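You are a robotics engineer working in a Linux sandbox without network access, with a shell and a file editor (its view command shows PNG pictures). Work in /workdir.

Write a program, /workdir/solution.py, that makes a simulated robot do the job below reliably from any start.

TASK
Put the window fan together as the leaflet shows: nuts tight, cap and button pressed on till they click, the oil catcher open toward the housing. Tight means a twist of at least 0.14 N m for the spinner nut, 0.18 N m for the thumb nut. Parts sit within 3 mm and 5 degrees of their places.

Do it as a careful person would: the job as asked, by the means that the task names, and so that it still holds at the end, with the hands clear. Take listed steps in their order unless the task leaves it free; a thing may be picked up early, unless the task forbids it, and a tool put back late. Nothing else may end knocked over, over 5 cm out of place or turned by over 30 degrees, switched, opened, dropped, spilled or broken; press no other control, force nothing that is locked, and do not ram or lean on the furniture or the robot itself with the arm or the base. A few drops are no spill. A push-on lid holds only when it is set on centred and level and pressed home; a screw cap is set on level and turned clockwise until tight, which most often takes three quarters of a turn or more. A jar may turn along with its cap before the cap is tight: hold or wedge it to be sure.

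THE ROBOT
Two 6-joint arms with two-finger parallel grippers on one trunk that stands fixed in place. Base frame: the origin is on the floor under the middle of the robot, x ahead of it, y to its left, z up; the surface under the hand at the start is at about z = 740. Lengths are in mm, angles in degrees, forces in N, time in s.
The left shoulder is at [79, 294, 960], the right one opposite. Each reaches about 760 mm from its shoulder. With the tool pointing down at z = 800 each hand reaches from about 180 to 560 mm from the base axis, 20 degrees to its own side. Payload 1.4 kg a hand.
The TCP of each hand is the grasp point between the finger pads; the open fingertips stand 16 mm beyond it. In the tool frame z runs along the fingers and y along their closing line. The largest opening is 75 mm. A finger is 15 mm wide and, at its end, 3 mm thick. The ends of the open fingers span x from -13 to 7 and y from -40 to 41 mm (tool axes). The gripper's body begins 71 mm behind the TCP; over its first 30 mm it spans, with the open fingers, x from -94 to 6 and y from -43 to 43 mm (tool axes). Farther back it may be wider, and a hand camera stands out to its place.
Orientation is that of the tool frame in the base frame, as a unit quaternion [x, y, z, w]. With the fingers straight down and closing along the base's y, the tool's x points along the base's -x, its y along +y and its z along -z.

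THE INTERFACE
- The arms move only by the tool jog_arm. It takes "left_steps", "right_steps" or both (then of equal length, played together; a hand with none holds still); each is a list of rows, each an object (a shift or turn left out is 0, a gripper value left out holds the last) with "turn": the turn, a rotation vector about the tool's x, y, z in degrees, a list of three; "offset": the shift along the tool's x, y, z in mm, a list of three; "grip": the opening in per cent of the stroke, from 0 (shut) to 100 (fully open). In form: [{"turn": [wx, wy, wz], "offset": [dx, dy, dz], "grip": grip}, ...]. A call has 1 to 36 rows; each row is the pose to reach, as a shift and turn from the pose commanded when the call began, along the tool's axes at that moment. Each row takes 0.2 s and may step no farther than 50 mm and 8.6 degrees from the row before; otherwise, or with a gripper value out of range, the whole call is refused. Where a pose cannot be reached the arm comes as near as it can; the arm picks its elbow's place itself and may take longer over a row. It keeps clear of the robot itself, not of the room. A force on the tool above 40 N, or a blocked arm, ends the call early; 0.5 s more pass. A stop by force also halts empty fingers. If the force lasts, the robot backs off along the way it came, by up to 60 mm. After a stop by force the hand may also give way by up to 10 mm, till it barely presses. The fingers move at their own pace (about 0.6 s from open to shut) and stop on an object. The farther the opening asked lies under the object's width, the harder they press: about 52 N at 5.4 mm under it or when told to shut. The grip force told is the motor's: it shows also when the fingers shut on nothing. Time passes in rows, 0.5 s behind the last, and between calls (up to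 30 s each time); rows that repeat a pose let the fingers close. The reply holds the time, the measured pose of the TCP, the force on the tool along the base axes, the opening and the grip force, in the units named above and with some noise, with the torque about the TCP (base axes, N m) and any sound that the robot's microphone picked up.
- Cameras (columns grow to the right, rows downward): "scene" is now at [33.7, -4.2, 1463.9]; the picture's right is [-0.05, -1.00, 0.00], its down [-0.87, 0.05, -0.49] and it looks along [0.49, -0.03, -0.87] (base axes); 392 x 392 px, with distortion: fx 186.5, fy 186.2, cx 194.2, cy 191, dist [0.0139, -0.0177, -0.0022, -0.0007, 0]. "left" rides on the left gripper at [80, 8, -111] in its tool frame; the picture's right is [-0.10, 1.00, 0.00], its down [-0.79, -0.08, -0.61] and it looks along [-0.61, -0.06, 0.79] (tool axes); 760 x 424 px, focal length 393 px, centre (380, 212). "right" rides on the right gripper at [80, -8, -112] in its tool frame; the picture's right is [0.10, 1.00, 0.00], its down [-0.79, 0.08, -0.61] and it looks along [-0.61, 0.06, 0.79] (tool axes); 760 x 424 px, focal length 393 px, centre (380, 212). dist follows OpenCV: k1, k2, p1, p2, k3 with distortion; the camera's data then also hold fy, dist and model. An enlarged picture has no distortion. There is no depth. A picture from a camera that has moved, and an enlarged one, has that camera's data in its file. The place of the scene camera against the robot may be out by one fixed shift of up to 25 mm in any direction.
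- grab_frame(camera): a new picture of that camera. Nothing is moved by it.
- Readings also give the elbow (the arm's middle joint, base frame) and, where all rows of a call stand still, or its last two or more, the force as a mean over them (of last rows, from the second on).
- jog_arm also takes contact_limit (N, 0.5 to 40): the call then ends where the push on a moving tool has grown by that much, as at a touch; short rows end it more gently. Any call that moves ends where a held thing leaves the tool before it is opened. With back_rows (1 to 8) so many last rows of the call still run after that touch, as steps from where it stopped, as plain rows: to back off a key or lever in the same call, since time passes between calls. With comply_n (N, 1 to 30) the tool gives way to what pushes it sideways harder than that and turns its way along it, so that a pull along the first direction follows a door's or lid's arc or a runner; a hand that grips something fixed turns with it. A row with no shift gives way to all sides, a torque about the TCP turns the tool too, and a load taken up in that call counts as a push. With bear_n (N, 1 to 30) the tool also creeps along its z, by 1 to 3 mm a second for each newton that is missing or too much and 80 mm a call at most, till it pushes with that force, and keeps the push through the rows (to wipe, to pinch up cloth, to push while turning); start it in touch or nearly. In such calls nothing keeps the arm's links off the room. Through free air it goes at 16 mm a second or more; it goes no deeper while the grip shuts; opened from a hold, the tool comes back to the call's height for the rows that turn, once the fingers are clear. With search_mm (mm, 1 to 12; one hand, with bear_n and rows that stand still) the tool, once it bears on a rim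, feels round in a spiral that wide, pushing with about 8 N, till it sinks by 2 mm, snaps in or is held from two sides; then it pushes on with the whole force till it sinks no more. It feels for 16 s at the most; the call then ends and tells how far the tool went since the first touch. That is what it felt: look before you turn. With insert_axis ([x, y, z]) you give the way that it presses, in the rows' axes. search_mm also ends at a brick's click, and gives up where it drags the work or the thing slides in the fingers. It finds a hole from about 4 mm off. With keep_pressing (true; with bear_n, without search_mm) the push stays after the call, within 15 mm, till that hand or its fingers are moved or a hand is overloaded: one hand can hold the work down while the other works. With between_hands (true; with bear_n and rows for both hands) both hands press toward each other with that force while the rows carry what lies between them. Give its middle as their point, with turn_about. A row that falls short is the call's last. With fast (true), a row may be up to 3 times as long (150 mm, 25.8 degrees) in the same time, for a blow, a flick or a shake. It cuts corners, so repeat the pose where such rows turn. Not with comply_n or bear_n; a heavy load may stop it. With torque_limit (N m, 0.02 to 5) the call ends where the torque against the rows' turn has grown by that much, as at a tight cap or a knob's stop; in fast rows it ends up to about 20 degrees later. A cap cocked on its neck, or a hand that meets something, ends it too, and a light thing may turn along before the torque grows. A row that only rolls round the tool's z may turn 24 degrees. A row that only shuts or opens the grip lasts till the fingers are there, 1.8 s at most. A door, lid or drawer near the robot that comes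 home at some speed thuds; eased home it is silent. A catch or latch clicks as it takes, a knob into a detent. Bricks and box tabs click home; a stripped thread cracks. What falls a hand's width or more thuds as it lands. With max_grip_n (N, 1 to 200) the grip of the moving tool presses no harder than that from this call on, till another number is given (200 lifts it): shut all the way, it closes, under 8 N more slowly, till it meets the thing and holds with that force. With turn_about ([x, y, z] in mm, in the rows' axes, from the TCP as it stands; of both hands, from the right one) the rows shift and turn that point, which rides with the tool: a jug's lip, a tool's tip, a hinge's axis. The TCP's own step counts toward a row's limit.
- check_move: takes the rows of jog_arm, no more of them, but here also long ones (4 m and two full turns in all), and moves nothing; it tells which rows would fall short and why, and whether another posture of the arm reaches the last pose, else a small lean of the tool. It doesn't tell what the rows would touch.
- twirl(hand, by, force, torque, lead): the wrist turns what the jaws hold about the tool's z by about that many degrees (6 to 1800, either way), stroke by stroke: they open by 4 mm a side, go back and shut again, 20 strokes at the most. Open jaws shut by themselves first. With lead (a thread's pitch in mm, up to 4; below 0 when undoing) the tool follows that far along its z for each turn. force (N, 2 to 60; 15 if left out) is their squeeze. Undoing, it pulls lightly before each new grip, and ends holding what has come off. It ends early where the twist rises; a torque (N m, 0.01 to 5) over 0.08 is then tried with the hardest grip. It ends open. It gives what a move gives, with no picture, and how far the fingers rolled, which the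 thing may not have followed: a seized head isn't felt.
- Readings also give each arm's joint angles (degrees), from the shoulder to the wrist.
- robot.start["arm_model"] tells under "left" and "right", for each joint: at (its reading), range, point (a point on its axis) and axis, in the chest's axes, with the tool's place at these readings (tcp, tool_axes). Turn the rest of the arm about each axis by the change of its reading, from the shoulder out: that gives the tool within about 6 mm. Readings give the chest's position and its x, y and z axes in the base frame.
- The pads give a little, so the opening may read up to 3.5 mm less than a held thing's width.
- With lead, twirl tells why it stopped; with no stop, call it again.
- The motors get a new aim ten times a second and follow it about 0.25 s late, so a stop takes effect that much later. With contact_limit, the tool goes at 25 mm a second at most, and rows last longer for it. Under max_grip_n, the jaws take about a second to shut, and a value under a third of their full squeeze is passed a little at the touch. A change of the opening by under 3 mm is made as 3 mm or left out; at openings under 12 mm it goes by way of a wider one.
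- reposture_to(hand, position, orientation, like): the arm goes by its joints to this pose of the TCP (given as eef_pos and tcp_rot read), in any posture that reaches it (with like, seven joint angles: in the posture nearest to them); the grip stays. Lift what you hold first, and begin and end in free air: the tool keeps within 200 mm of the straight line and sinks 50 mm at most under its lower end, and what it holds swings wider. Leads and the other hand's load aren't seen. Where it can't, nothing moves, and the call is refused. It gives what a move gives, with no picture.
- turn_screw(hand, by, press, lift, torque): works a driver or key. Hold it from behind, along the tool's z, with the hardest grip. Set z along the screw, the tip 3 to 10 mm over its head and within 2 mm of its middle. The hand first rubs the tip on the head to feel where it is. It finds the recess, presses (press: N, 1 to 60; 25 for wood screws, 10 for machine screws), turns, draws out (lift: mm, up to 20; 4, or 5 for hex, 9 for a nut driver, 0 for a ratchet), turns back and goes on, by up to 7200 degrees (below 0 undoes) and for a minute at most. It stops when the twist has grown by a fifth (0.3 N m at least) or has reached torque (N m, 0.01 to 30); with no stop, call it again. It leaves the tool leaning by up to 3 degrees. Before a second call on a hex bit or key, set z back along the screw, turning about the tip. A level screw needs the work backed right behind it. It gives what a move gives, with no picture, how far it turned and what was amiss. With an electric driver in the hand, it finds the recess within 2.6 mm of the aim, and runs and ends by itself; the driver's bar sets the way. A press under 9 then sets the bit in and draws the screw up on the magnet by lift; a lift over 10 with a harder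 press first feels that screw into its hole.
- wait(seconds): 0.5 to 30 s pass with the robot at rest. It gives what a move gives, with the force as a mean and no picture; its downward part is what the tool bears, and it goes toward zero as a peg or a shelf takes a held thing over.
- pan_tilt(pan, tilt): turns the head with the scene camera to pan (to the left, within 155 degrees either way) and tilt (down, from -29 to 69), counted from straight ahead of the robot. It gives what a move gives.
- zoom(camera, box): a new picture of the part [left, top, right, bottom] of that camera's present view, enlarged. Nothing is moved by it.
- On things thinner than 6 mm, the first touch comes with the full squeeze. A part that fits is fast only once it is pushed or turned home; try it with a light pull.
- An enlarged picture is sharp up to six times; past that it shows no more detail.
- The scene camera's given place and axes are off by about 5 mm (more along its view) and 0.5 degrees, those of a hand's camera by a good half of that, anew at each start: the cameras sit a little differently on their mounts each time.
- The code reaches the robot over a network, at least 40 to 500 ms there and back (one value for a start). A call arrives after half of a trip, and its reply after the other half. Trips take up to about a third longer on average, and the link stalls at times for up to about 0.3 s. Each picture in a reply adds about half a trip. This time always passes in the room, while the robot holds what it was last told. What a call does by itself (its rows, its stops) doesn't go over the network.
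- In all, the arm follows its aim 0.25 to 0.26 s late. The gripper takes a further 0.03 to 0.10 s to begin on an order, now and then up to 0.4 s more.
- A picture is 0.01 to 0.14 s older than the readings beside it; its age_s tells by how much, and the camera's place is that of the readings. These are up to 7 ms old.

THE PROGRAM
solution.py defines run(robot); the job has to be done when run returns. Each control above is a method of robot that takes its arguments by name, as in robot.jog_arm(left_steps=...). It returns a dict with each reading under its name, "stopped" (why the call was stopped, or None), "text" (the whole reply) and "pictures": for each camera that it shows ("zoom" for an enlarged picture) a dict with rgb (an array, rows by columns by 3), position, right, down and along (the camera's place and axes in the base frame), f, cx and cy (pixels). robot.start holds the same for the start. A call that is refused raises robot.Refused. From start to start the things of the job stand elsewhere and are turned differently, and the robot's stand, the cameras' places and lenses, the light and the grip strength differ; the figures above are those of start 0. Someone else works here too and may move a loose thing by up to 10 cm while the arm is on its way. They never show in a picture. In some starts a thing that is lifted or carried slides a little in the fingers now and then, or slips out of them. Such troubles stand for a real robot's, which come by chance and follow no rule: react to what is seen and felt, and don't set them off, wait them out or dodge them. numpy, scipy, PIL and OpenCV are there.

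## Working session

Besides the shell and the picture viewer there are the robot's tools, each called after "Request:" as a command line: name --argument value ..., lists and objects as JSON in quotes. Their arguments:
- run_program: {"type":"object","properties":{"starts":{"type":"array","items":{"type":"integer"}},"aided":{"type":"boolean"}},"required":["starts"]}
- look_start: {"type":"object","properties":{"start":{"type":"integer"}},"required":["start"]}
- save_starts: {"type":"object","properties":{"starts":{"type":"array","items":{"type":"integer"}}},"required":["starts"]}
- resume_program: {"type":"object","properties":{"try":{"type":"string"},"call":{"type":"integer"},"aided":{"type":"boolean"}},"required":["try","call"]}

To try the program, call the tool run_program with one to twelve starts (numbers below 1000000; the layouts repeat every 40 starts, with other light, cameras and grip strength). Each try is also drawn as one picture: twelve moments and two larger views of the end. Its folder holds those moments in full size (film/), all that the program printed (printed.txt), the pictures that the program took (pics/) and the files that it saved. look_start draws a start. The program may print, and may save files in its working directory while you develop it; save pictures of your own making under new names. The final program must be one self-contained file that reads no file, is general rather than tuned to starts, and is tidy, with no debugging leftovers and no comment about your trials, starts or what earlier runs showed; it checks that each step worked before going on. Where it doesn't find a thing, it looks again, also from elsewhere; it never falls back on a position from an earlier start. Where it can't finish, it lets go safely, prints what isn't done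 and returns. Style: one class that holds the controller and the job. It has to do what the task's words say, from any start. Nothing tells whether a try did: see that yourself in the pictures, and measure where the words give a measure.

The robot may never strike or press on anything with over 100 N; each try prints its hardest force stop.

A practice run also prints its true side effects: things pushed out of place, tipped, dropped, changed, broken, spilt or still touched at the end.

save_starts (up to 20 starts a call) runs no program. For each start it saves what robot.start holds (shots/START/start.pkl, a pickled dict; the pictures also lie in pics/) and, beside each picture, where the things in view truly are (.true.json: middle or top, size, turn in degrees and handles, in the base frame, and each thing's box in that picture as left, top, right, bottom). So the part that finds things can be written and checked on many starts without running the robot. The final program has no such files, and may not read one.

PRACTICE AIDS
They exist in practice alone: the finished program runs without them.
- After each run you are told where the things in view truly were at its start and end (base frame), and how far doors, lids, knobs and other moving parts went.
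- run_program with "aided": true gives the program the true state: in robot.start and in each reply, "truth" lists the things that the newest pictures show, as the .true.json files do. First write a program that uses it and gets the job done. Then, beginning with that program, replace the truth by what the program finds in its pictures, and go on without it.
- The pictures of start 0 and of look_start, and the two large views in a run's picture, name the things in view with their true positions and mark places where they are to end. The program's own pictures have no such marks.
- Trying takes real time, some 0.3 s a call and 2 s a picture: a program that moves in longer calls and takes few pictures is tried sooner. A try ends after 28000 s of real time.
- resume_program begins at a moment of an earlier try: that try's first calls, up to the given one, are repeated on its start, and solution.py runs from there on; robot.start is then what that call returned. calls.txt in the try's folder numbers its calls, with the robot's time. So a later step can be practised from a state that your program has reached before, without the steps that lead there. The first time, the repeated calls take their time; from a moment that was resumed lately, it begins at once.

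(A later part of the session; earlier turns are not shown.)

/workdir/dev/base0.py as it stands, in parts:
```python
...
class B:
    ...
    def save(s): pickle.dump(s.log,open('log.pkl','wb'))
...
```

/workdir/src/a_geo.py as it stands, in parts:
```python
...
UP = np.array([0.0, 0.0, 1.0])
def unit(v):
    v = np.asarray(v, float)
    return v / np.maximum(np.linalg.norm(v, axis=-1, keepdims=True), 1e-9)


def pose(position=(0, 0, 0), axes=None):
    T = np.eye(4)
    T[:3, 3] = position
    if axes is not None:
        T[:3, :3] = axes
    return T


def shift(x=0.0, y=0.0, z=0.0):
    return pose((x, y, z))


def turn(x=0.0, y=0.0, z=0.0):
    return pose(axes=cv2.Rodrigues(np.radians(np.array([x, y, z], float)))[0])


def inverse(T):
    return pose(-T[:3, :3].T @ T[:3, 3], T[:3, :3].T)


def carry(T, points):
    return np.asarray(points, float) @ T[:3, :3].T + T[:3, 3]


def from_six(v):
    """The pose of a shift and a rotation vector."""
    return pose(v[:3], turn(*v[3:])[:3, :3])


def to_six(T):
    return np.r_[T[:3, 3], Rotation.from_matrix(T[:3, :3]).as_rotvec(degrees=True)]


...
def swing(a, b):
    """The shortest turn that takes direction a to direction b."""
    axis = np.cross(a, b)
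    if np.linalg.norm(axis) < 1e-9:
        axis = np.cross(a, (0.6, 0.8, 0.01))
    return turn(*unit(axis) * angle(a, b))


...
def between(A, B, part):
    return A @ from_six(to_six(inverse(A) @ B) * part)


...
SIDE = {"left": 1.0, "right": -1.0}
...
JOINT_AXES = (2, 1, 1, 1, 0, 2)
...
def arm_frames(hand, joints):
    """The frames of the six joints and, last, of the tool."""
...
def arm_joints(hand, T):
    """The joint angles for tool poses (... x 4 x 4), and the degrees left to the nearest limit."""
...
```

View /workdir/tmp/a.png

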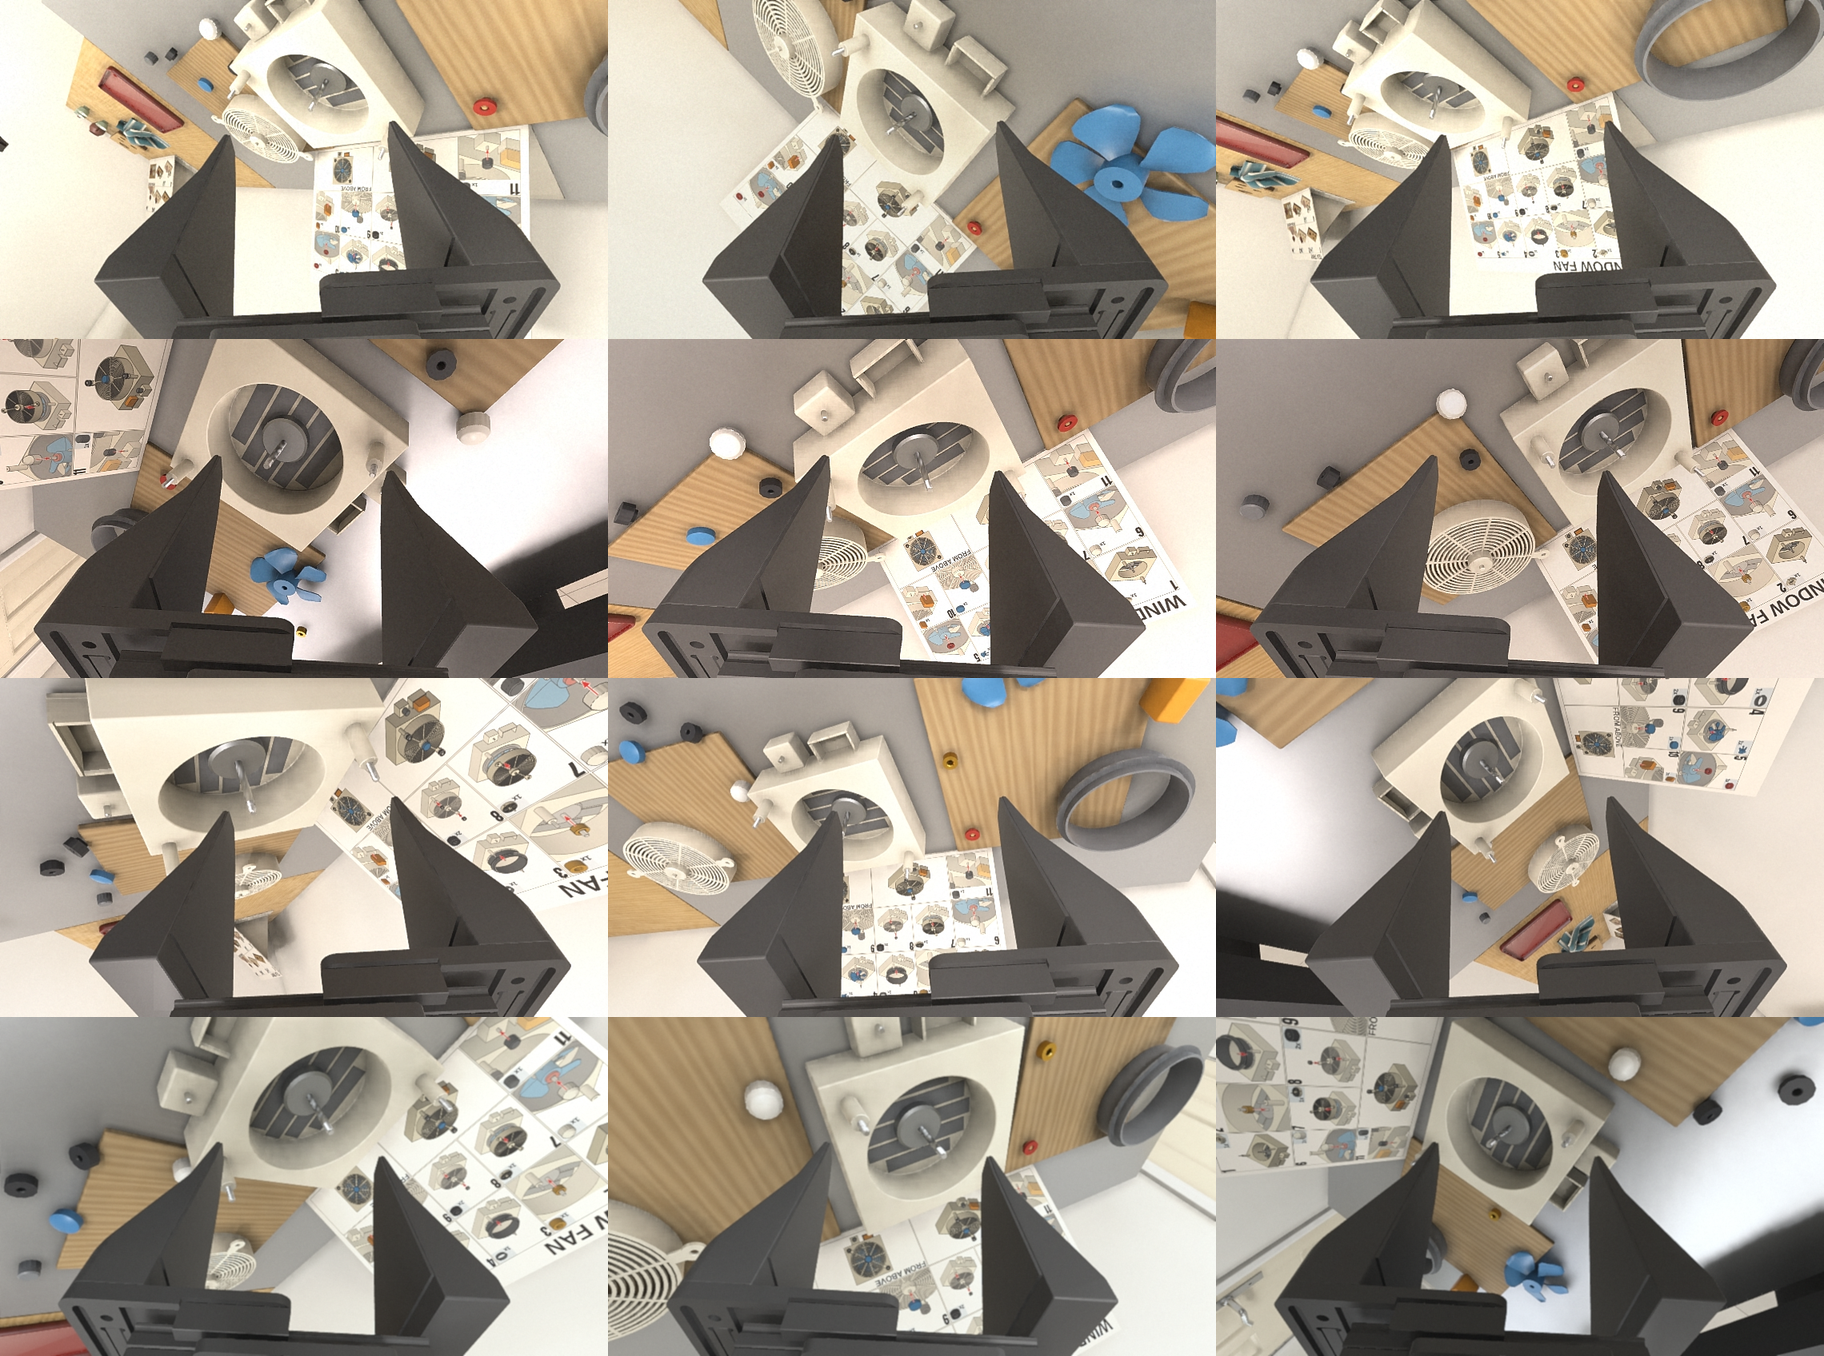

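```bash
cd /workdir; cat > src/b_shape.py <<'E'

# ---------------------------------------------------------------- shapes


def hull(points, grow=0.0):
    """The half-spaces of the convex hull of some points."""
    planes = np.unique(ConvexHull(np.asarray(points, float)).equations.round(5), axis=0)
    planes[:, 3] -= grow
    return planes


def rim_points(radius, z, count=24):
    a = np.arange(count) * 2 * np.pi / count
    return np.c_[radius * np.cos(a), radius * np.sin(a), np.full(count, float(z))]


def corners(low, high):
    return np.array(list(itertools.product(*zip(low, high))), float)


class Solid:
    """A convex body, perhaps with a convex hollow. It is kept a little small, not to hide its own edges."""

    def __init__(self, points, hollow=None, shrink=0.4):
        self.points = np.asarray(points, float)
        self.planes = hull(points, -shrink)
        self.hollow = None if hollow is None else hull(hollow, shrink)
        self.middle = (self.points.min(0) + self.points.max(0)) / 2
        self.radius = np.linalg.norm(self.points - self.middle, axis=1).max()

    @staticmethod
    def _span(planes, eye, rays):
        start = planes[:, :3] @ eye + planes[:, 3]
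        slope = rays @ planes[:, :3].T
        t = -start / np.where(np.abs(slope) < 1e-9, 1e-9, slope)
        return np.where(slope <= -1e-9, t, 0).max(1).clip(0, 1), np.where(slope > -1e-9, t, 1).min(1).clip(0, 1)

    def hides(self, eye, points):
        rays = points - eye
        hidden = np.linalg.norm(np.cross(unit(rays), self.middle - eye), axis=1) < self.radius
        if hidden.any():
            rays = rays[hidden]
            first, last = self._span(self.planes, eye, rays)
            hit = first < last
            if self.hollow is not None:
                a, b = self._span(self.hollow, eye, rays)
                hit &= (a > first) | (b < last)
            hidden[hidden] = hit
        return hidden

    def gap(self, points):
        """About how far points lie outside the body."""
        gap = (points @ self.planes[:, :3].T + self.planes[:, 3]).max(-1)
        if self.hollow is not None:
            gap = np.maximum(gap, -(points @ self.hollow[:, :3].T + self.hollow[:, 3]).max(-1))
        return gap


class Shape:
    """The edges of a rigid thing, as samples, and the solids that it is made of.

    A row of `edges` holds a point, its tangent, the normals of its two faces, its rounding and its weight.
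    A row of `limbs` holds a point on an axis along z, the radius and the normal's slope there, and its weight.
    """

    def __init__(self, spacing):
        self.spacing = spacing
        self.edges, self.limbs, self.solids = np.zeros((0, 14)), np.zeros((0, 6)), []

    def _samples(self, a, b):
        count = max(1, int(np.linalg.norm(np.subtract(b, a)) / self.spacing + 0.37))
        return np.add(a, np.outer((np.arange(count) + 0.5) / count, np.subtract(b, a)))

    def _add(self, points, tangent, one, other, rounding, weight):
        tangent, one, other = (np.broadcast_to(v, points.shape) for v in (tangent, one, other))
        core = points - rounding * (one + other) / (1 + (one * other).sum(1, keepdims=True))
        rows = np.c_[core, tangent, one, other, np.tile((rounding, weight), (len(points), 1))]
        self.edges = np.r_[self.edges, rows]

    def line(self, a, b, one=UP, other=UP, rounding=0.0, weight=1.0):
        self._add(self._samples(a, b), unit(np.subtract(b, a)), one, other, rounding, weight)

    def box(self, low, high, rounding=0.0, hollow=None, foot=1.0):
        """A box; `hollow` is the low and high corner of a recess in its top, `foot` the weight of its lowest edges."""
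        bounds = np.array([low, high], float)
        for along, i, j in itertools.product(range(3), (0, 1), (0, 1)):
            u, v = (along + 1) % 3, (along + 2) % 3
            ends = bounds + np.outer((rounding, -rounding), np.eye(3)[along])
            ends[:, u], ends[:, v] = bounds[i, u], bounds[j, v]
            weight = foot if ends[1, 2] == bounds[0, 2] else 1.0
            self.line(*ends, np.eye(3)[u] * (2 * i - 1), np.eye(3)[v] * (2 * j - 1), rounding, weight)
        if hollow is not None:
            for along, i in itertools.product((0, 1), (0, 1)):
                ends = np.array(hollow, float)
                ends[:, 1 - along], ends[:, 2] = ends[i, 1 - along], high[2]
                self.line(*ends, UP, np.eye(3)[1 - along] * (1 - 2 * i))
        self.solids.append(Solid(corners(low, high), hollow and corners(*hollow), 0.3 + 0.3 * rounding))

    def lathe(self, profile, at=(0.0, 0.0), bore=None, solid=True):
        """A round body. The profile runs from its foot outward, up and inward: (radius, z[, rounding[, weight]])."""
        at = np.r_[at, 0.0]
        rows = np.array([tuple(p) + (0.0, 1.0)[len(p) - 2:] for p in profile])
        runs = unit(np.diff(rows[:, :2], axis=0))
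        normals = np.c_[runs[:, 1], -runs[:, 0]]
        for (radius, z, rounding, weight), one, other in zip(rows[1:-1], normals, normals[1:]):
            out = rim_points(1.0, 0.0, max(12, int(2 * np.pi * radius / self.spacing)))
            if weight:
                self._add(at + radius * out + z * UP, np.cross(UP, out), one[0] * out + one[1] * UP,
                          other[0] * out + other[1] * UP, rounding, weight)
        for a, b, run, normal in zip(rows, rows[1:], runs, normals):
            if normal[0] > 0.5:
                for radius, z in self._samples(a[:2] + a[2] * run, b[:2] - b[2] * run):
                    self.limbs = np.r_[self.limbs, [[at[0], at[1], z, radius, normal[1] / normal[0], 1.0]]]
        if solid:
            body = np.concatenate([at + rim_points(r - 0.3 * k, z, 32) for r, z, k, _ in rows])
            hollow = bore and np.r_[at + rim_points(bore[0] * 1.005, bore[1], 32), at + rim_points(bore[0] * 1.005, 500, 32)]
            self.solids.append(Solid(body, hollow, 0.3 + 0.2 * rows[:, 2].max()))

    def outline(self, eye):
        """What shows from `eye`: points, tangents, outward normals (zero inside the outline) and weights."""
        core, tangent, one, other = (self.edges[:, k:k + 3] for k in (0, 3, 6, 9))
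        rounding, weight = self.edges[:, 12:13], self.edges[:, 13]
        middle = unit(one + other)
        sight = eye - core
        facing = ((sight * one).sum(1) > rounding[:, 0]).astype(int) + ((sight * other).sum(1) > rounding[:, 0])
        out = unit(np.cross(tangent, sight))
        out *= np.sign((out * middle).sum(1, keepdims=True))
        border = (facing == 1)[:, None]
        points = core + rounding * np.where(border, out, middle)
        weight = weight * (facing > 0) / np.where(border, 1.0, 1.0 + 2 * rounding ** 2)[:, 0]
        found = [(points, tangent, out * border, weight)]
        if len(self.limbs):
            axis, radius, slope, weight = self.limbs[:, :3], self.limbs[:, 3], self.limbs[:, 4], self.limbs[:, 5]
            sight = eye - axis
            cosine = (radius - slope * sight[:, 2]) / np.maximum(np.hypot(sight[:, 0], sight[:, 1]), 1e-6)
            for side in (-1, 1):
                a = np.arctan2(sight[:, 1], sight[:, 0]) + side * np.arccos(cosine.clip(-1, 1))
                out = np.c_[np.cos(a), np.sin(a), np.zeros(len(a))]
                tangent = unit(UP - slope[:, None] * out)
                found.append((axis + radius[:, None] * out, tangent, out, weight * (np.abs(cosine) < 1)))
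        points, tangent, out, weight = (np.concatenate(column) for column in zip(*found))
        weight = weight * np.linalg.norm(np.cross(tangent, unit(points - eye)), axis=1)
        keep = weight > 0.02
        keep[keep] = ~self.hides(eye, points[keep])
        return points[keep], tangent[keep], out[keep], weight[keep]

    def hides(self, eye, points):
        hidden = np.zeros(len(points), bool)
        for solid in self.solids:
            hidden |= solid.hides(eye, points)
        return hidden

E
cat > dev/vis0.py <<'E'
import sys,json,glob,pickle
exec(open('/workdir/src/a_geo.py').read()); exec(open('/workdir/src/b_shape.py').read())
from PIL import Image
np.set_printoptions(precision=2,suppress=True,linewidth=200)
class View:
    def __init__(s,f):
        j=json.load(open(f[:-4]+'.json')); s.rgb=np.array(Image.open(f).convert('RGB')); s.name=f
        A=np.array([j['right'],j['down'],j['along']]).T; u,_,v=np.linalg.svd(A)
        s.T=pose(j['position'],u@v); s.f=j['f']; s.c=np.array([j['cx'],j['cy']])-0.5
        s.mask=None
    def prep(s):
        im=cv2.GaussianBlur(s.rgb.astype(np.float32),(0,0),0.9)
        s.im=im@np.array([[.33,.34,.33],[.6,-.6,0],[.3,.3,-.6]],np.float32).T
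    def project(s,P): return P[...,:2]/np.maximum(P[...,2:],1)*s.f+s.c
def terms(v,shape,T,reach,K=4):
    P,t,out,w=shape.outline(inverse(T)[:3,3])
    Q=carry(T,P); uv=v.project(Q); h,wd=v.rgb.shape[:2]
    ok=(Q[:,2]>20)&(uv>3).all(1)&(uv<[wd-4,h-4]).all(1)
    if v.mask is not None: ok[ok]=~v.mask[uv[ok,1].astype(int),uv[ok,0].astype(int)]
    P,t,out,w,Q,uv=(a[ok] for a in (P,t,out,w,Q,uv))
    if len(P)<5: return None
    d=unit(v.project(Q+0.1*t@T[:3,:3].T)-uv); n=np.c_[-d[:,1],d[:,0]]
    g=np.c_[n,-(n*Q[:,:2]).sum(1)/Q[:,2]]*(v.f/Q[:,2:])@T[:3,:3]
    J=np.c_[g,np.radians(np.cross(P,g))]
    st=np.arange(-reach-2,reach+3)
    xy=(uv[:,None,None]+st[None,:,None,None]*n[:,None,None]+np.array([-1.5,0,1.5])[None,None,:,None]*d[:,None,None]).astype(np.float32).reshape(len(P),-1,2)
    pr=cv2.remap(v.im,xy,None,cv2.INTER_LINEAR,borderMode=cv2.BORDER_REPLICATE).reshape(len(P),len(st),3,3).mean(2)
    m=np.linalg.norm(pr[:,2:]-pr[:,:-2],axis=2)/2
    a,b,c=m[:,:-2],m[:,1:-1],m[:,2:]
    pk=np.where((b>=a)&(b>c),b,0); off=st[2:-2]+0.5*(a-c)/np.minimum(a-2*b+c,-1e-6)
    i=np.argsort(-pk,1)[:,:K]
    return dict(P=P,uv=uv,n=n,J=J,g=g,w=w,off=np.take_along_axis(off,i,1),s=np.take_along_axis(pk,i,1),out=out)
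def choose(t,moved,sig):
    r=t['off']-moved[:,None]; s=t['s']; q=np.where(s>1.2,s/(s+5),0)
    sc=q*np.exp(-0.5*(r/sig)**2); i=sc.argmax(1)[:,None]
    g=lambda a:np.take_along_axis(a,i,1)[:,0]
    return g(t['off']),g(sc)*t['w'],g(r)
def coarse(v,shape,T,rad):
    gx=cv2.Sobel(v.im,cv2.CV_32F,1,0,scale=1/8);gy=cv2.Sobel(v.im,cv2.CV_32F,0,1,scale=1/8)
    xx,yy,xy=(gx*gx).sum(2),(gy*gy).sum(2),(gx*gy).sum(2); m=np.sqrt(xx+yy)+1e-6
    k=(m/(m+4))/m**2; F=cv2.GaussianBlur(np.dstack([(xx-yy)*k,2*xy*k]),(0,0),2.5)
    F=np.pad(F,((rad,rad+1),(rad,rad+1),(0,0))); best=(-1e9,)
    for roll in (-4,-2,0,2,4):
      for sc in (0.97,1,1.03):
        T1=turn(*unit(T[:3,3])*roll)@T; T1[:3,3]*=sc; t=terms(v,shape,T1,1); S=0
        for (x,y),n,w in list(zip(t['uv'].round().astype(int),t['n'],t['w']))[::2]:
            S=S+F[y:y+2*rad+1:2,x:x+2*rad+1:2]@np.float32([w*(n[0]**2-n[1]**2),w*2*n[0]*n[1]])
        S=S/t['w'][::2].sum(); iy,ix=np.unravel_index(S.argmax(),S.shape)
        if S.max()>best[0]:
            c=t['uv'].mean(0); best=(S.max(),swing(np.r_[c-v.c,v.f],np.r_[c+[2*ix-rad,2*iy-rad]-v.c,v.f])@T1)
    return best[1]
def register(v,shape,T,sched=(12,8,5,3,3),prior=(30,30,30,5,5,5)):
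    for reach in sched:
        t=terms(v,shape,T,reach); x=np.zeros(6)
        for sig in np.geomspace(reach/2,max(reach/5,.8),6):
            o,w,r=choose(t,t['J']@x,sig)
            H=(t['J']*w[:,None]).T@t['J']
            x=np.linalg.solve(H+np.diag(sig**2/np.square(prior)),t['J'].T@(w*o))
        T=T@from_six(x)
    good=(np.abs(r)<1.2)&(w>0)
    return T,H,(t['w']*good).sum()/t['w'].sum()
def draw(v,items,sc=2,box=None):
    im=cv2.resize(v.rgb,None,fx=sc,fy=sc,interpolation=cv2.INTER_CUBIC)
    for shape,T in items:
        P,_,_,w=shape.outline(inverse(T)[:3,3])
        for u,k in zip((v.project(carry(T,P))+.5)*sc-.5,w): cv2.circle(im,(int(np.clip(u[0],-9e3,9e3)*16),int(np.clip(u[1],-9e3,9e3)*16)),14,(255,0,0) if k>.3 else (0,160,0),-1,cv2.LINE_AA,4)
    return im if box is None else im[int(box[1]*sc):int(box[3]*sc),int(box[0]*sc):int(box[2]*sc)]
def finger_mask(views):
    m=np.max([cv2.GaussianBlur(v.rgb.max(2),(0,0),1) for v in views],0)<135
    return cv2.dilate(m.astype(np.uint8),np.ones((9,9)))>0
def bundle(views,Ts,make,D,free,iters=4,reach=4):
    """fit dims D[free] and poses"""
    for it in range(iters):
        S=make(D); Sd=[make({**D,k:D[k]+1e-3}) for k in free]; A=np.eye(len(free))*2.; b=np.zeros(len(free)); qs=[]
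        for i,v in enumerate(views):
            v.prep(); Ts[i],H,q=register(v,S,Ts[i],(reach,3)); qs.append(q)
            t=terms(v,S,Ts[i],reach); o,w,r=choose(t,np.zeros(len(t['w'])),reach/3); eye=inverse(Ts[i])[:3,3]
            from scipy.spatial import cKDTree
            Jd=[]
            for s in Sd:
                s.solids=[]; P=s.outline(eye)[0]; dd,j=cKDTree(P).query(t['P']); Jd.append(np.where(dd<0.01,((P[j]-t['P'])*t['g']).sum(1)/1e-3,0))
            Jd=np.array(Jd).T; J=t['J']; Hi=np.linalg.inv((J*w[:,None]).T@J+np.eye(6)*1e-3); C=(Jd*w[:,None]).T@J
            A+=(Jd*w[:,None]).T@Jd-C@Hi@C.T; b+=Jd.T@(w*o)-C@Hi@(J.T@(w*o)); v.im=None
        x=np.linalg.solve(A,b)*1.4
        for k,dx in zip(free,x): D[k]+=dx
        print('q',np.mean(qs).round(3),np.min(qs).round(2),'step',np.abs(x).max().round(2))
    print({k:round(float(x),2) for k,x in D.items()})
E
cat > tools/h1.py <<'E'
exec(open('/workdir/dev/vis0.py').read())
D=dict(w=105,h=62,ro=2.5,bore=82,rb=1,floor=6,mr=30,mz=22,mro=1.5,sr=4,sz=82,px=84,pr=9,pz=101,tr=3,tz=119,bx0=13,bx1=57,by=-147,bz=30,bro=2.5,ox0=-71,ox1=-11,oy=-138,oz=28,ot=2.5,pinx=35,piny=-128,pinr=3,pinz=40,sp=26,sw=11.5,slz=8,s0=0,s1=66,s2=50)
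def make(d):
    d=type('D',(),d); s=Shape(4.0)
    s.box((-d.w,-d.w,0),(d.w,d.w,d.h),d.ro,foot=0.3)
    s.solids[0].hollow=hull(np.r_[rim_points(d.bore+.5,d.floor,48),rim_points(d.bore+.5,200,48)],.5)
    s.lathe([(100,d.h),(d.bore,d.h,d.rb),(d.bore,d.floor,0,.2),(0,d.floor)],solid=False)
    s.lathe([(d.mr,d.slz),(d.mr,d.mz,d.mro),(0,d.mz)])
    s.lathe([(d.sr,d.mz),(d.sr,d.sz,0.5),(0,d.sz)])
    for k in (1,-1):
        s.lathe([(d.pr,d.h),(d.pr,d.pz,1),(0,d.pz)],(k*d.px,-k*d.px))
        s.lathe([(d.tr,d.pz),(d.tr,d.tz,.5),(0,d.tz)],(k*d.px,-k*d.px))
    s.box((d.bx0,d.by,0),(d.bx1,-100,d.bz),d.bro,foot=.3)
    s.box((d.ox0,d.oy,0),(d.ox1,-100,d.oz),0.5,hollow=((d.ox0+d.ot,d.oy+d.ot,3),(d.ox1-d.ot,-90,60)),foot=.3)
    s.lathe([(d.pinr,d.bz),(d.pinr,d.pinz,.5),(0,d.pinz)],(d.pinx,d.piny))
    for k in (-1.5,-.5,.5,1.5):
        L=d.s1 if abs(k)<1 else d.s2
        for e in (-1,1): s.line((-L+3,d.s0+k*d.sp+e*d.sw,d.slz),(L-3,d.s0+k*d.sp+e*d.sw,d.slz),weight=d.__dict__.get('wt',0.03))
    return s
if __name__=='__main__':
    S=make(D); H=pose((567,-35,740))@turn(z=-84)@shift(y=21); ims=[]
    mk=finger_mask([View(f) for f in glob.glob('runs/004_start0/pics/*_right.png')])
    for f in ['runs/003_start0/pics/009_zoom.png','runs/003_start0/pics/025_right.png']:
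        v=View(f); v.prep(); v.mask=mk if 'right' in f else None
        T=coarse(v,S,inverse(v.T)@H,50); T,_,q=register(v,S,T); print(q,to_six(inverse(H)@v.T@T)); ims.append(draw(v,[(S,T)],2.4,(0,0,392,392) if 'zoom' in f else (160,20,552,412)))
        if 'zoom' in f:
            for z in (6,):
                g=np.mgrid[-90:90:.2,-90:90:.2]; P=np.dstack([g[1],-g[0],g[0]*0+z]); o=cv2.remap(v.rgb,v.project(carry(T,P)).astype(np.float32),None,cv2.INTER_CUBIC)
                col=o[:,250:280].mean((1,2)); from scipy.signal import find_peaks
                print('y edges',90-find_peaks(np.abs(np.gradient(col)),1.5,distance=5)[0]*.2)
                for y in (50,25,0,-22): print(y,find_peaks(np.abs(np.gradient(o[int((90-y)*5)-15:int((90-y)*5)+15].mean((0,2)))),2,distance=5)[0]*.2-90)
    Image.fromarray(np.hstack(ims)).save('tmp/a.png')
E
time python3 tools/h1.py
```

```text
0.7916172945553747 [ -0.67  -4.83 -16.65  -0.37   0.88  -0.71]
y edges [ 76.4  72.8  66.   63.8  42.6  40.6  37.6  35.6  16.4  14.6  11.6  -9.8 -11.4 -14.6 -16.6 -29.6 -30.8 -32.6 -67.4 -69.6]
50 [-81.  -49.6 -47.8   5.2  10.6  13.   46.8  48.4]
25 [-78.6 -71.2 -70.  -23.8 -21.8  -0.6   0.8   2.2   5.    6.4   8.8  26.   70.4  71.6  77.8]
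0 [-69.  -67.6 -27.4  30.8  78.2  81.   83.4  84.8]
-22 [-53.2 -51.8 -50.4 -48.8 -21.8  61.8  63.6  66.4  67.4  68.4]
0.7779587438118042 [ 3.91 -2.6  -1.56 -1.67  1.22 -2.13]
real	0m2.766s
user	0m2.753s
sys	0m0.168s
```

View /workdir/tmp/a.png

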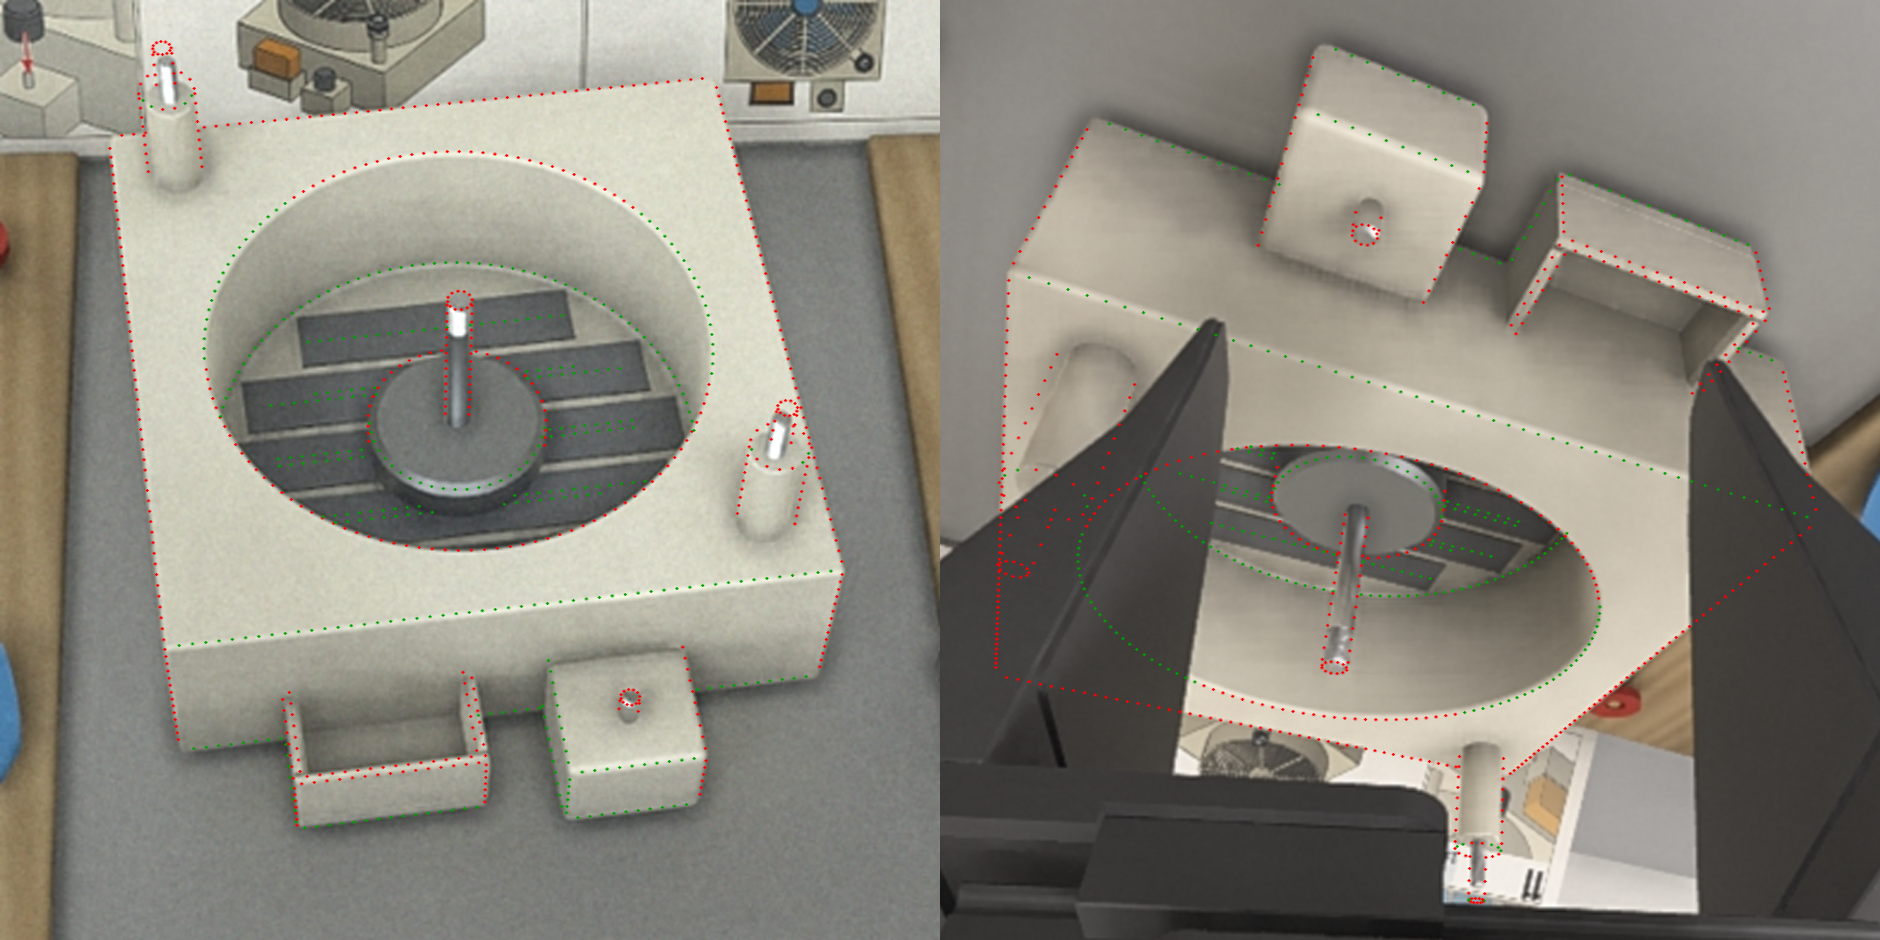

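```bash
cd /workdir; python3 - <<'E'
s=open('tools/h1.py').read()
s=s[:s.index("    for k in (-1.5")]+'''    for k in (-2,-1,0,1,2):
        L=(77,d.s1,d.s2)[abs(k)]
        for e in (-1,1):
            s.line((-L+3,d.s0+k*d.sp+e*d.sw,d.slz),(L-3,d.s0+k*d.sp+e*d.sw,d.slz),weight=1 if k*e==2 else 0.3)
            if k: s.line((e*L,k*26-9,d.slz),(e*L,k*26+9,d.slz))
    return s
D.update(s1=70,s2=48,slz=7,pz=99,tz=116)
'''
open('tools/h1.py','w').write(s)
E
cat > tools/h2.py <<'E'
exec(open('/workdir/tools/h1.py').read())
S=make(D); views=[];Ts=[]
for run,H in [('004_start0',(567,-35,-84)),('004_start1',(544,-95,-90)),('004_start2',(550,39,-87))]:
    H=pose((H[0],H[1],740))@turn(z=H[2])@shift(y=21)
    for h in SIDE:
        vs=[View(f) for f in sorted(glob.glob(f'runs/{run}/pics/*_{h}.png'))[1:]]; mk=finger_mask(vs); qs=[]
        for v in vs:
            v.mask=mk; v.prep(); T=coarse(v,S,inverse(v.T)@H,60); T,_,q=register(v,S,T); v.im=None; qs.append(q); v.H=H
            if q>0.45: views.append(v);Ts.append(T)
        print(run,h,np.sort(qs)[[0,1,2,3,4,18,-1]])
bundle(views,Ts,make,D,[k for k in D if k!='w'],6)
S=make(D); out=[]
for v,T in zip(views,Ts):
    v.prep(); T,I,q=register(v,S,T,(3,3)); out.append((v.name,v.T,v.H,T,I,q)); v.im=None
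pickle.dump((D,out),open('tmp/h2.pkl','wb'))
E
time python3 tools/h2.py
```

```text
004_start0 left [0.73 0.74 0.75 0.77 0.77 0.8  0.84]
004_start0 right [0.71 0.74 0.76 0.76 0.77 0.8  0.85]
004_start1 left [0.74 0.77 0.77 0.77 0.78 0.82 0.86]
004_start1 right [0.76 0.78 0.78 0.78 0.79 0.83 0.91]
004_start2 left [0.7  0.72 0.76 0.76 0.76 0.79 0.85]
004_start2 right [0.49 0.71 0.73 0.73 0.73 0.77 0.81]
q 0.798 0.61 step 2.55
q 0.884 0.79 step 3.01
q 0.907 0.84 step 1.45
q 0.907 0.83 step 2.41
q 0.904 0.84 step 0.86
q 0.906 0.85 step 2.19
{'w': 105.0, 'h': 59.52, 'ro': -0.76, 'bore': 81.27, 'rb': -0.24, 'floor': 5.8, 'mr': 27.68, 'mz': 16.58, 'mro': -5.68, 'sr': 3.6, 'sz': 81.09, 'px': 83.27, 'pr': 8.07, 'pz': 96.98, 'tr': 2.4, 'tz': 113.52, 'bx0': 13.27, 'bx1': 56.75, 'by': -147.13, 'bz': 28.98, 'bro': 0.19, 'ox0': -70.46, 'ox1': -9.69, 'oy': -137.71, 'oz': 26.47, 'ot': 3.36, 'pinx': 35.26, 'piny': -129.37, 'pinr': 3.04, 'pinz': 40.28, 'sp': 26.14, 'sw': 11.13, 'slz': 4.8, 's0': 0.24, 's1': 70.38, 's2': 48.27}
real	1m58.037s
user	3m5.858s
sys	0m1.350s
```

```bash
cd /workdir; cat > tools/h3.py <<'E'
exec(open('/workdir/tools/h1.py').read())
D,out=pickle.load(open('tmp/h2.pkl','rb')); D.update(ro=1,rb=0.3,mro=2,bro=1.5,h=60,mr=30,mz=20,bz=29.5)
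views=[View(o[0]) for o in out]; Ts=[o[3] for o in out]
for k in range(0,216,36):
    mk=finger_mask(views[k:k+36])
    for v in views[k:k+36]: v.mask=mk
bundle(views,Ts,make,D,[k for k in D if k not in('w','ro','rb','mro','bro')],3)
S=make(D); o2=[]
for v,T,o in zip(views,Ts,out):
    v.prep(); T,I,q=register(v,S,T,(3,3)); o2.append((v.name,v.T,o[2],T,I,q)); v.im=None
pickle.dump((D,o2),open('tmp/h3.pkl','wb'))
E
export OMP_NUM_THREADS=1 OPENBLAS_NUM_THREADS=1; time python3 tools/h3.py
cat > tools/k1.py <<'E'
exec(open('/workdir/dev/vis0.py').read())
from scipy.optimize import least_squares
D,out=pickle.load(open('tmp/h3.pkl','rb'))
data={}
for i,run in enumerate(['004_start0','004_start1','004_start2']):
    L=pickle.load(open(f'runs/{run}/log.pkl','rb'))
    for j,h in enumerate(SIDE):
        rs=[L[k-1][2] for k,l in enumerate(L) if l[0]=='grab_frame' and l[1]['camera']==h]
        os_=out[(i*2+j)*36:(i*2+j+1)*36]; rows=[]
        for r,o in zip(rs,os_):
            T=pose(r[h+'_eef_pos'],Rotation.from_quat(r[h+'_tcp_rot']).as_matrix()); rows.append([T,o])
        M=from_six(np.mean([to_six(inverse(T)@o[1]) for T,o in rows],0))
        if i==0: print(h,'mount',to_six(M).round(3).tolist(),np.std([to_six(inverse(T)@o[1]) for T,o in rows],0))
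        data[run,h]=(M,[(o[1]@inverse(M),o) for T,o in rows])
pickle.dump(data,open('tmp/k1.pkl','wb'))
for (run,h),(M,rows) in data.items():
    E=np.array([to_six(inverse(T)@o[2]@inverse(o[3])@inverse(M)) for T,o in rows])
    print(run,h,'tool-frame err mean',E.mean(0),'sd',E.std(0))
E
python3 tools/k1.py
```

```text
q 0.894 0.82 step 0.69
q 0.9 0.84 step 0.31
q 0.901 0.84 step 0.04
{'w': 105.0, 'h': 60.08, 'ro': 1.0, 'bore': 80.82, 'rb': 0.3, 'floor': 6.32, 'mr': 29.68, 'mz': 18.99, 'mro': 2.0, 'sr': 3.59, 'sz': 81.29, 'px': 82.93, 'pr': 8.03, 'pz': 97.13, 'tr': 2.4, 'tz': 113.62, 'bx0': 13.03, 'bx1': 56.82, 'by': -146.65, 'bz': 30.01, 'bro': 1.5, 'ox0': -70.16, 'ox1': -9.66, 'oy': -137.13, 'oz': 26.82, 'ot': 3.32, 'pinx': 35.09, 'piny': -128.9, 'pinr': 3.06, 'pinz': 40.63, 'sp': 26.14, 'sw': 11.13, 'slz': 4.8, 's0': 0.24, 's1': 70.38, 's2': 48.27}
left mount [80.043, 7.837, -111.769, -28.408, -31.356, 91.723] [0.22 0.23 0.15 0.05 0.07 0.05]
right mount [79.978, -7.769, -111.949, -30.552, -27.691, 81.102] [0.21 0.28 0.18 0.06 0.06 0.04]
004_start0 left tool-frame err mean [ 7.35 -1.6   6.88 -0.79  1.03 -1.75] sd [3.47 4.24 1.61 0.95 1.21 0.41]
004_start0 right tool-frame err mean [ 0.95 -0.28  2.64  0.59 -0.8  -2.34] sd [1.84 2.22 1.86 0.96 0.89 0.4 ]
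004_start1 left tool-frame err mean [ 4.06  0.8   6.7   0.2   1.45 -1.66] sd [5.7  8.1  3.11 2.02 1.16 1.01]
004_start1 right tool-frame err mean [-4.01 -0.17  7.18  1.03  0.04 -3.68] sd [2.25 1.99 1.15 0.44 0.71 0.13]
004_start2 left tool-frame err mean [ 3.35 -0.79 11.01  0.61  2.13 -2.14] sd [6.17 8.28 3.91 2.65 1.65 1.38]
004_start2 right tool-frame err mean [ 1.69  7.18 -6.71  1.98 -3.42 -3.91] sd [10.78  8.06  6.66  4.17  2.92  2.13]
real	0m39.696s
user	0m39.469s
sys	0m0.220s
```

```bash
cd /workdir; export OMP_NUM_THREADS=1; cat > tools/k2.py <<'E'
exec(open('/workdir/dev/vis0.py').read())
from scipy.optimize import least_squares
data=pickle.load(open('tmp/k1.pkl','rb'))
def grav(h,q):
    F=arm_frames(h,q)
    ms=[(1,1.24,(0,0,130)),(2,.85,(-54,0,120)),(3,.46,(0,0,55)),(4,.35,(0,0,10)),(5,.6,(0,0,75))]
    return np.array([sum(np.cross(carry(F[k],c)-F[j][:3,3],[0,0,-9.81e-3*m])@F[j][:3,JOINT_AXES[j]] for k,m,c in ms if k>=j) for j in range(6)])
for (run,h),(M,rows) in data.items():
    Q=np.array([arm_joints(h,T)[0] for T,o in rows]); G=np.array([grav(h,q) for q in Q])
    dirs=np.array([np.sign(Q[i]-arm_joints(h,between(rows[i-1][0],rows[i][0],.93))[0]) for i in range(len(Q))]); dirs[0]=0
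    def errs(x):
        E=[]
        for (T,o),q,g,dr in zip(rows,Q,G,dirs):
            Tt=T@inverse(arm_frames(h,q)[-1])@arm_frames(h,q+x[:6]+x[6:12]*g+x[18:24]*dr+x[24:30]*np.tanh(g/.1)+x[30:36]*(q-Q.mean(0))/100)[-1]
            E.append(to_six(inverse(o[3])@inverse(Tt@M@from_six(x[12:18]))@o[2]@pose((x[36],x[37],0))@turn(z=x[38])))
        return np.array(E)
    Ls=[np.linalg.cholesky(o[4]/8).T for T,o in rows]
    print(run,h)
    for name,use in [('off',[0,2]),('+sag',[0,1,2]),('+dir',[0,1,2,3]),('+gb',[0,1,2,4]),('+scale',[0,1,2,5]),('all',[0,1,2,3,4,5])]:
        idx=np.r_[np.concatenate([np.arange(6)+6*u for u in use]),36,37,38]; sg=np.r_[[3]*6,[2]*6,3,3,3,.4,.4,.4,[1]*18,.3,.3,.3][idx]
        def full(y): x=np.zeros(39); x[idx]=y; return x
        r=least_squares(lambda y:np.r_[np.concatenate([L@e for L,e in zip(Ls,errs(full(y)))]),y/sg],np.zeros(len(idx)),max_nfev=5)
        x=full(r.x); print('  ',name,'chi',np.sqrt(np.mean(r.fun**2)).round(2),errs(x).std(0))
        if name in('all',): print(x[:36].reshape(6,6))
E
time python3 tools/k2.py
```

```text
004_start0 left
   off chi 2.71 [1.42 1.08 0.64 0.11 0.12 0.14]
   +sag chi 2.58 [1.43 0.99 0.63 0.1  0.15 0.14]
   +dir chi 1.48 [0.76 0.51 0.56 0.13 0.14 0.12]
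   +gb chi 2.39 [1.27 0.93 0.6  0.17 0.18 0.13]
   +scale chi 2.33 [1.23 0.95 0.6  0.13 0.16 0.21]
   all chi 1.16 [0.51 0.49 0.52 0.15 0.17 0.14]
[[ 0.12 -0.09  0.53  0.31 -1.03 -1.84]
 [-0.    0.15 -0.15  1.   -2.25  0.  ]
 [-3.08 -4.41 -2.15  0.18 -0.16 -0.02]
 [-0.16 -0.06 -0.02 -0.02 -0.07  0.05]
 [ 0.   -0.01  0.06 -0.06  0.27  0.  ]
 [-0.77 -1.4   0.34  0.76 -1.14 -0.19]]
004_start0 right
   off chi 1.94 [1.03 0.64 0.66 0.17 0.22 0.2 ]
   +sag chi 1.86 [0.99 0.68 0.54 0.15 0.18 0.18]
   +dir chi 1.12 [0.55 0.52 0.44 0.12 0.17 0.12]
   +gb chi 1.83 [0.96 0.69 0.53 0.15 0.17 0.18]
   +scale chi 1.81 [0.96 0.65 0.56 0.16 0.2  0.17]
   all chi 0.97 [0.48 0.45 0.44 0.13 0.15 0.11]
[[ 0.53 -0.33  1.24 -2.3   1.27 -1.9 ]
 [ 0.    0.    0.02  0.52  0.26 -0.  ]
 [ 0.44 -0.27 -1.42 -0.12  0.12  0.03]
 [-0.14 -0.04 -0.02 -0.03 -0.07 -0.04]
 [-0.   -0.04  0.14  0.07  0.17  0.  ]
 [ 0.04  0.76  0.29  0.75  0.61  0.02]]
004_start1 left
   off chi 3.65 [1.59 1.48 1.39 0.18 0.17 0.17]
   +sag chi 3.31 [1.72 1.15 1.31 0.17 0.17 0.16]
   +dir chi 2.73 [1.33 1.06 1.22 0.19 0.16 0.12]
   +gb chi 3.26 [1.68 1.16 1.31 0.17 0.17 0.16]
   +scale chi 3.01 [1.54 1.06 1.28 0.21 0.24 0.26]
   all chi 2.33 [0.92 1.07 1.16 0.23 0.26 0.25]
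[[ 1.35  1.74  1.08  1.15  0.97 -1.14]
 [ 0.   -0.01 -0.35  1.91 -4.16 -0.  ]
 [-3.59  0.44 -1.45 -0.05  0.05  0.19]
 [-0.14 -0.05  0.02 -0.   -0.01 -0.17]
 [ 0.    0.19  0.12 -0.53  0.22  0.  ]
 [-1.24 -0.08  0.5   1.69 -2.51 -0.05]]
004_start1 right
   off chi 1.95 [0.91 0.62 0.51 0.13 0.2  0.13]
   +sag chi 1.78 [0.91 0.51 0.31 0.14 0.17 0.15]
   +dir chi 1.19 [0.61 0.4  0.33 0.12 0.15 0.08]
   +gb chi 1.73 [0.9  0.49 0.3  0.14 0.17 0.15]
   +scale chi 1.67 [0.86 0.44 0.36 0.13 0.17 0.11]
   all chi 1.03 [0.51 0.32 0.37 0.11 0.16 0.07]
[[ 0.52 -0.49  0.98 -0.71  0.89 -3.28]
 [ 0.    0.11 -0.13  0.83 -1.36  0.  ]
 [ 1.04  0.51  5.41 -0.11 -0.35 -0.4 ]
 [-0.13 -0.03 -0.01 -0.   -0.08 -0.05]
 [ 0.   -0.05  0.11 -0.18  0.21  0.  ]
 [-0.4  -1.01 -0.02  0.47 -1.05 -0.03]]
004_start2 left
   off chi 3.78 [1.43 1.04 1.1  0.13 0.14 0.17]
   +sag chi 3.27 [1.64 0.93 0.82 0.2  0.2  0.18]
   +dir chi 2.24 [0.98 0.75 0.64 0.23 0.19 0.12]
   +gb chi 3.19 [1.63 0.92 0.81 0.19 0.2  0.17]
   +scale chi 2.68 [1.32 0.91 0.72 0.29 0.22 0.29]
   all chi 1.67 [0.8  0.72 0.68 0.29 0.23 0.25]
[[ 1.12  3.32 -2.93  2.61  0.29 -1.77]
 [ 0.   -0.11  0.06  1.28 -2.29 -0.  ]
 [-2.34 -1.22  4.52 -0.11 -0.1   0.  ]
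 [-0.16 -0.05  0.   -0.01 -0.07  0.01]
 [ 0.    0.37 -0.33  1.11  0.2  -0.  ]
 [-1.55  0.82  0.76  0.76 -1.77 -0.34]]
004_start2 right
   off chi 6.27 [3.21 1.93 2.55 0.37 0.65 0.34]
   +sag chi 4.48 [1.81 1.74 2.04 0.62 0.43 0.32]
   +dir chi 4.27 [1.89 1.6  1.96 0.6  0.47 0.3 ]
   +gb chi 4.33 [1.81 1.66 2.06 0.66 0.46 0.37]
   +scale chi 4.17 [1.68 2.38 1.84 0.67 0.4  0.43]
   all chi 3.51 [1.51 2.19 1.61 0.71 0.41 0.43]
[[ 1.66 -3.75  2.96 -3.34  1.59 -2.27]
 [-0.    0.41 -0.02  0.25  1.68  0.  ]
 [-0.18 -3.76 -4.05 -0.29  0.39 -0.56]
 [-0.14 -0.05 -0.02 -0.04 -0.09 -0.04]
 [ 0.   -3.26  2.58 -4.39  0.   -0.  ]
 [ 1.82 -2.21 -0.8   0.1  -0.11 -0.01]]
real	0m51.540s
user	0m51.459s
sys	0m0.048s
```

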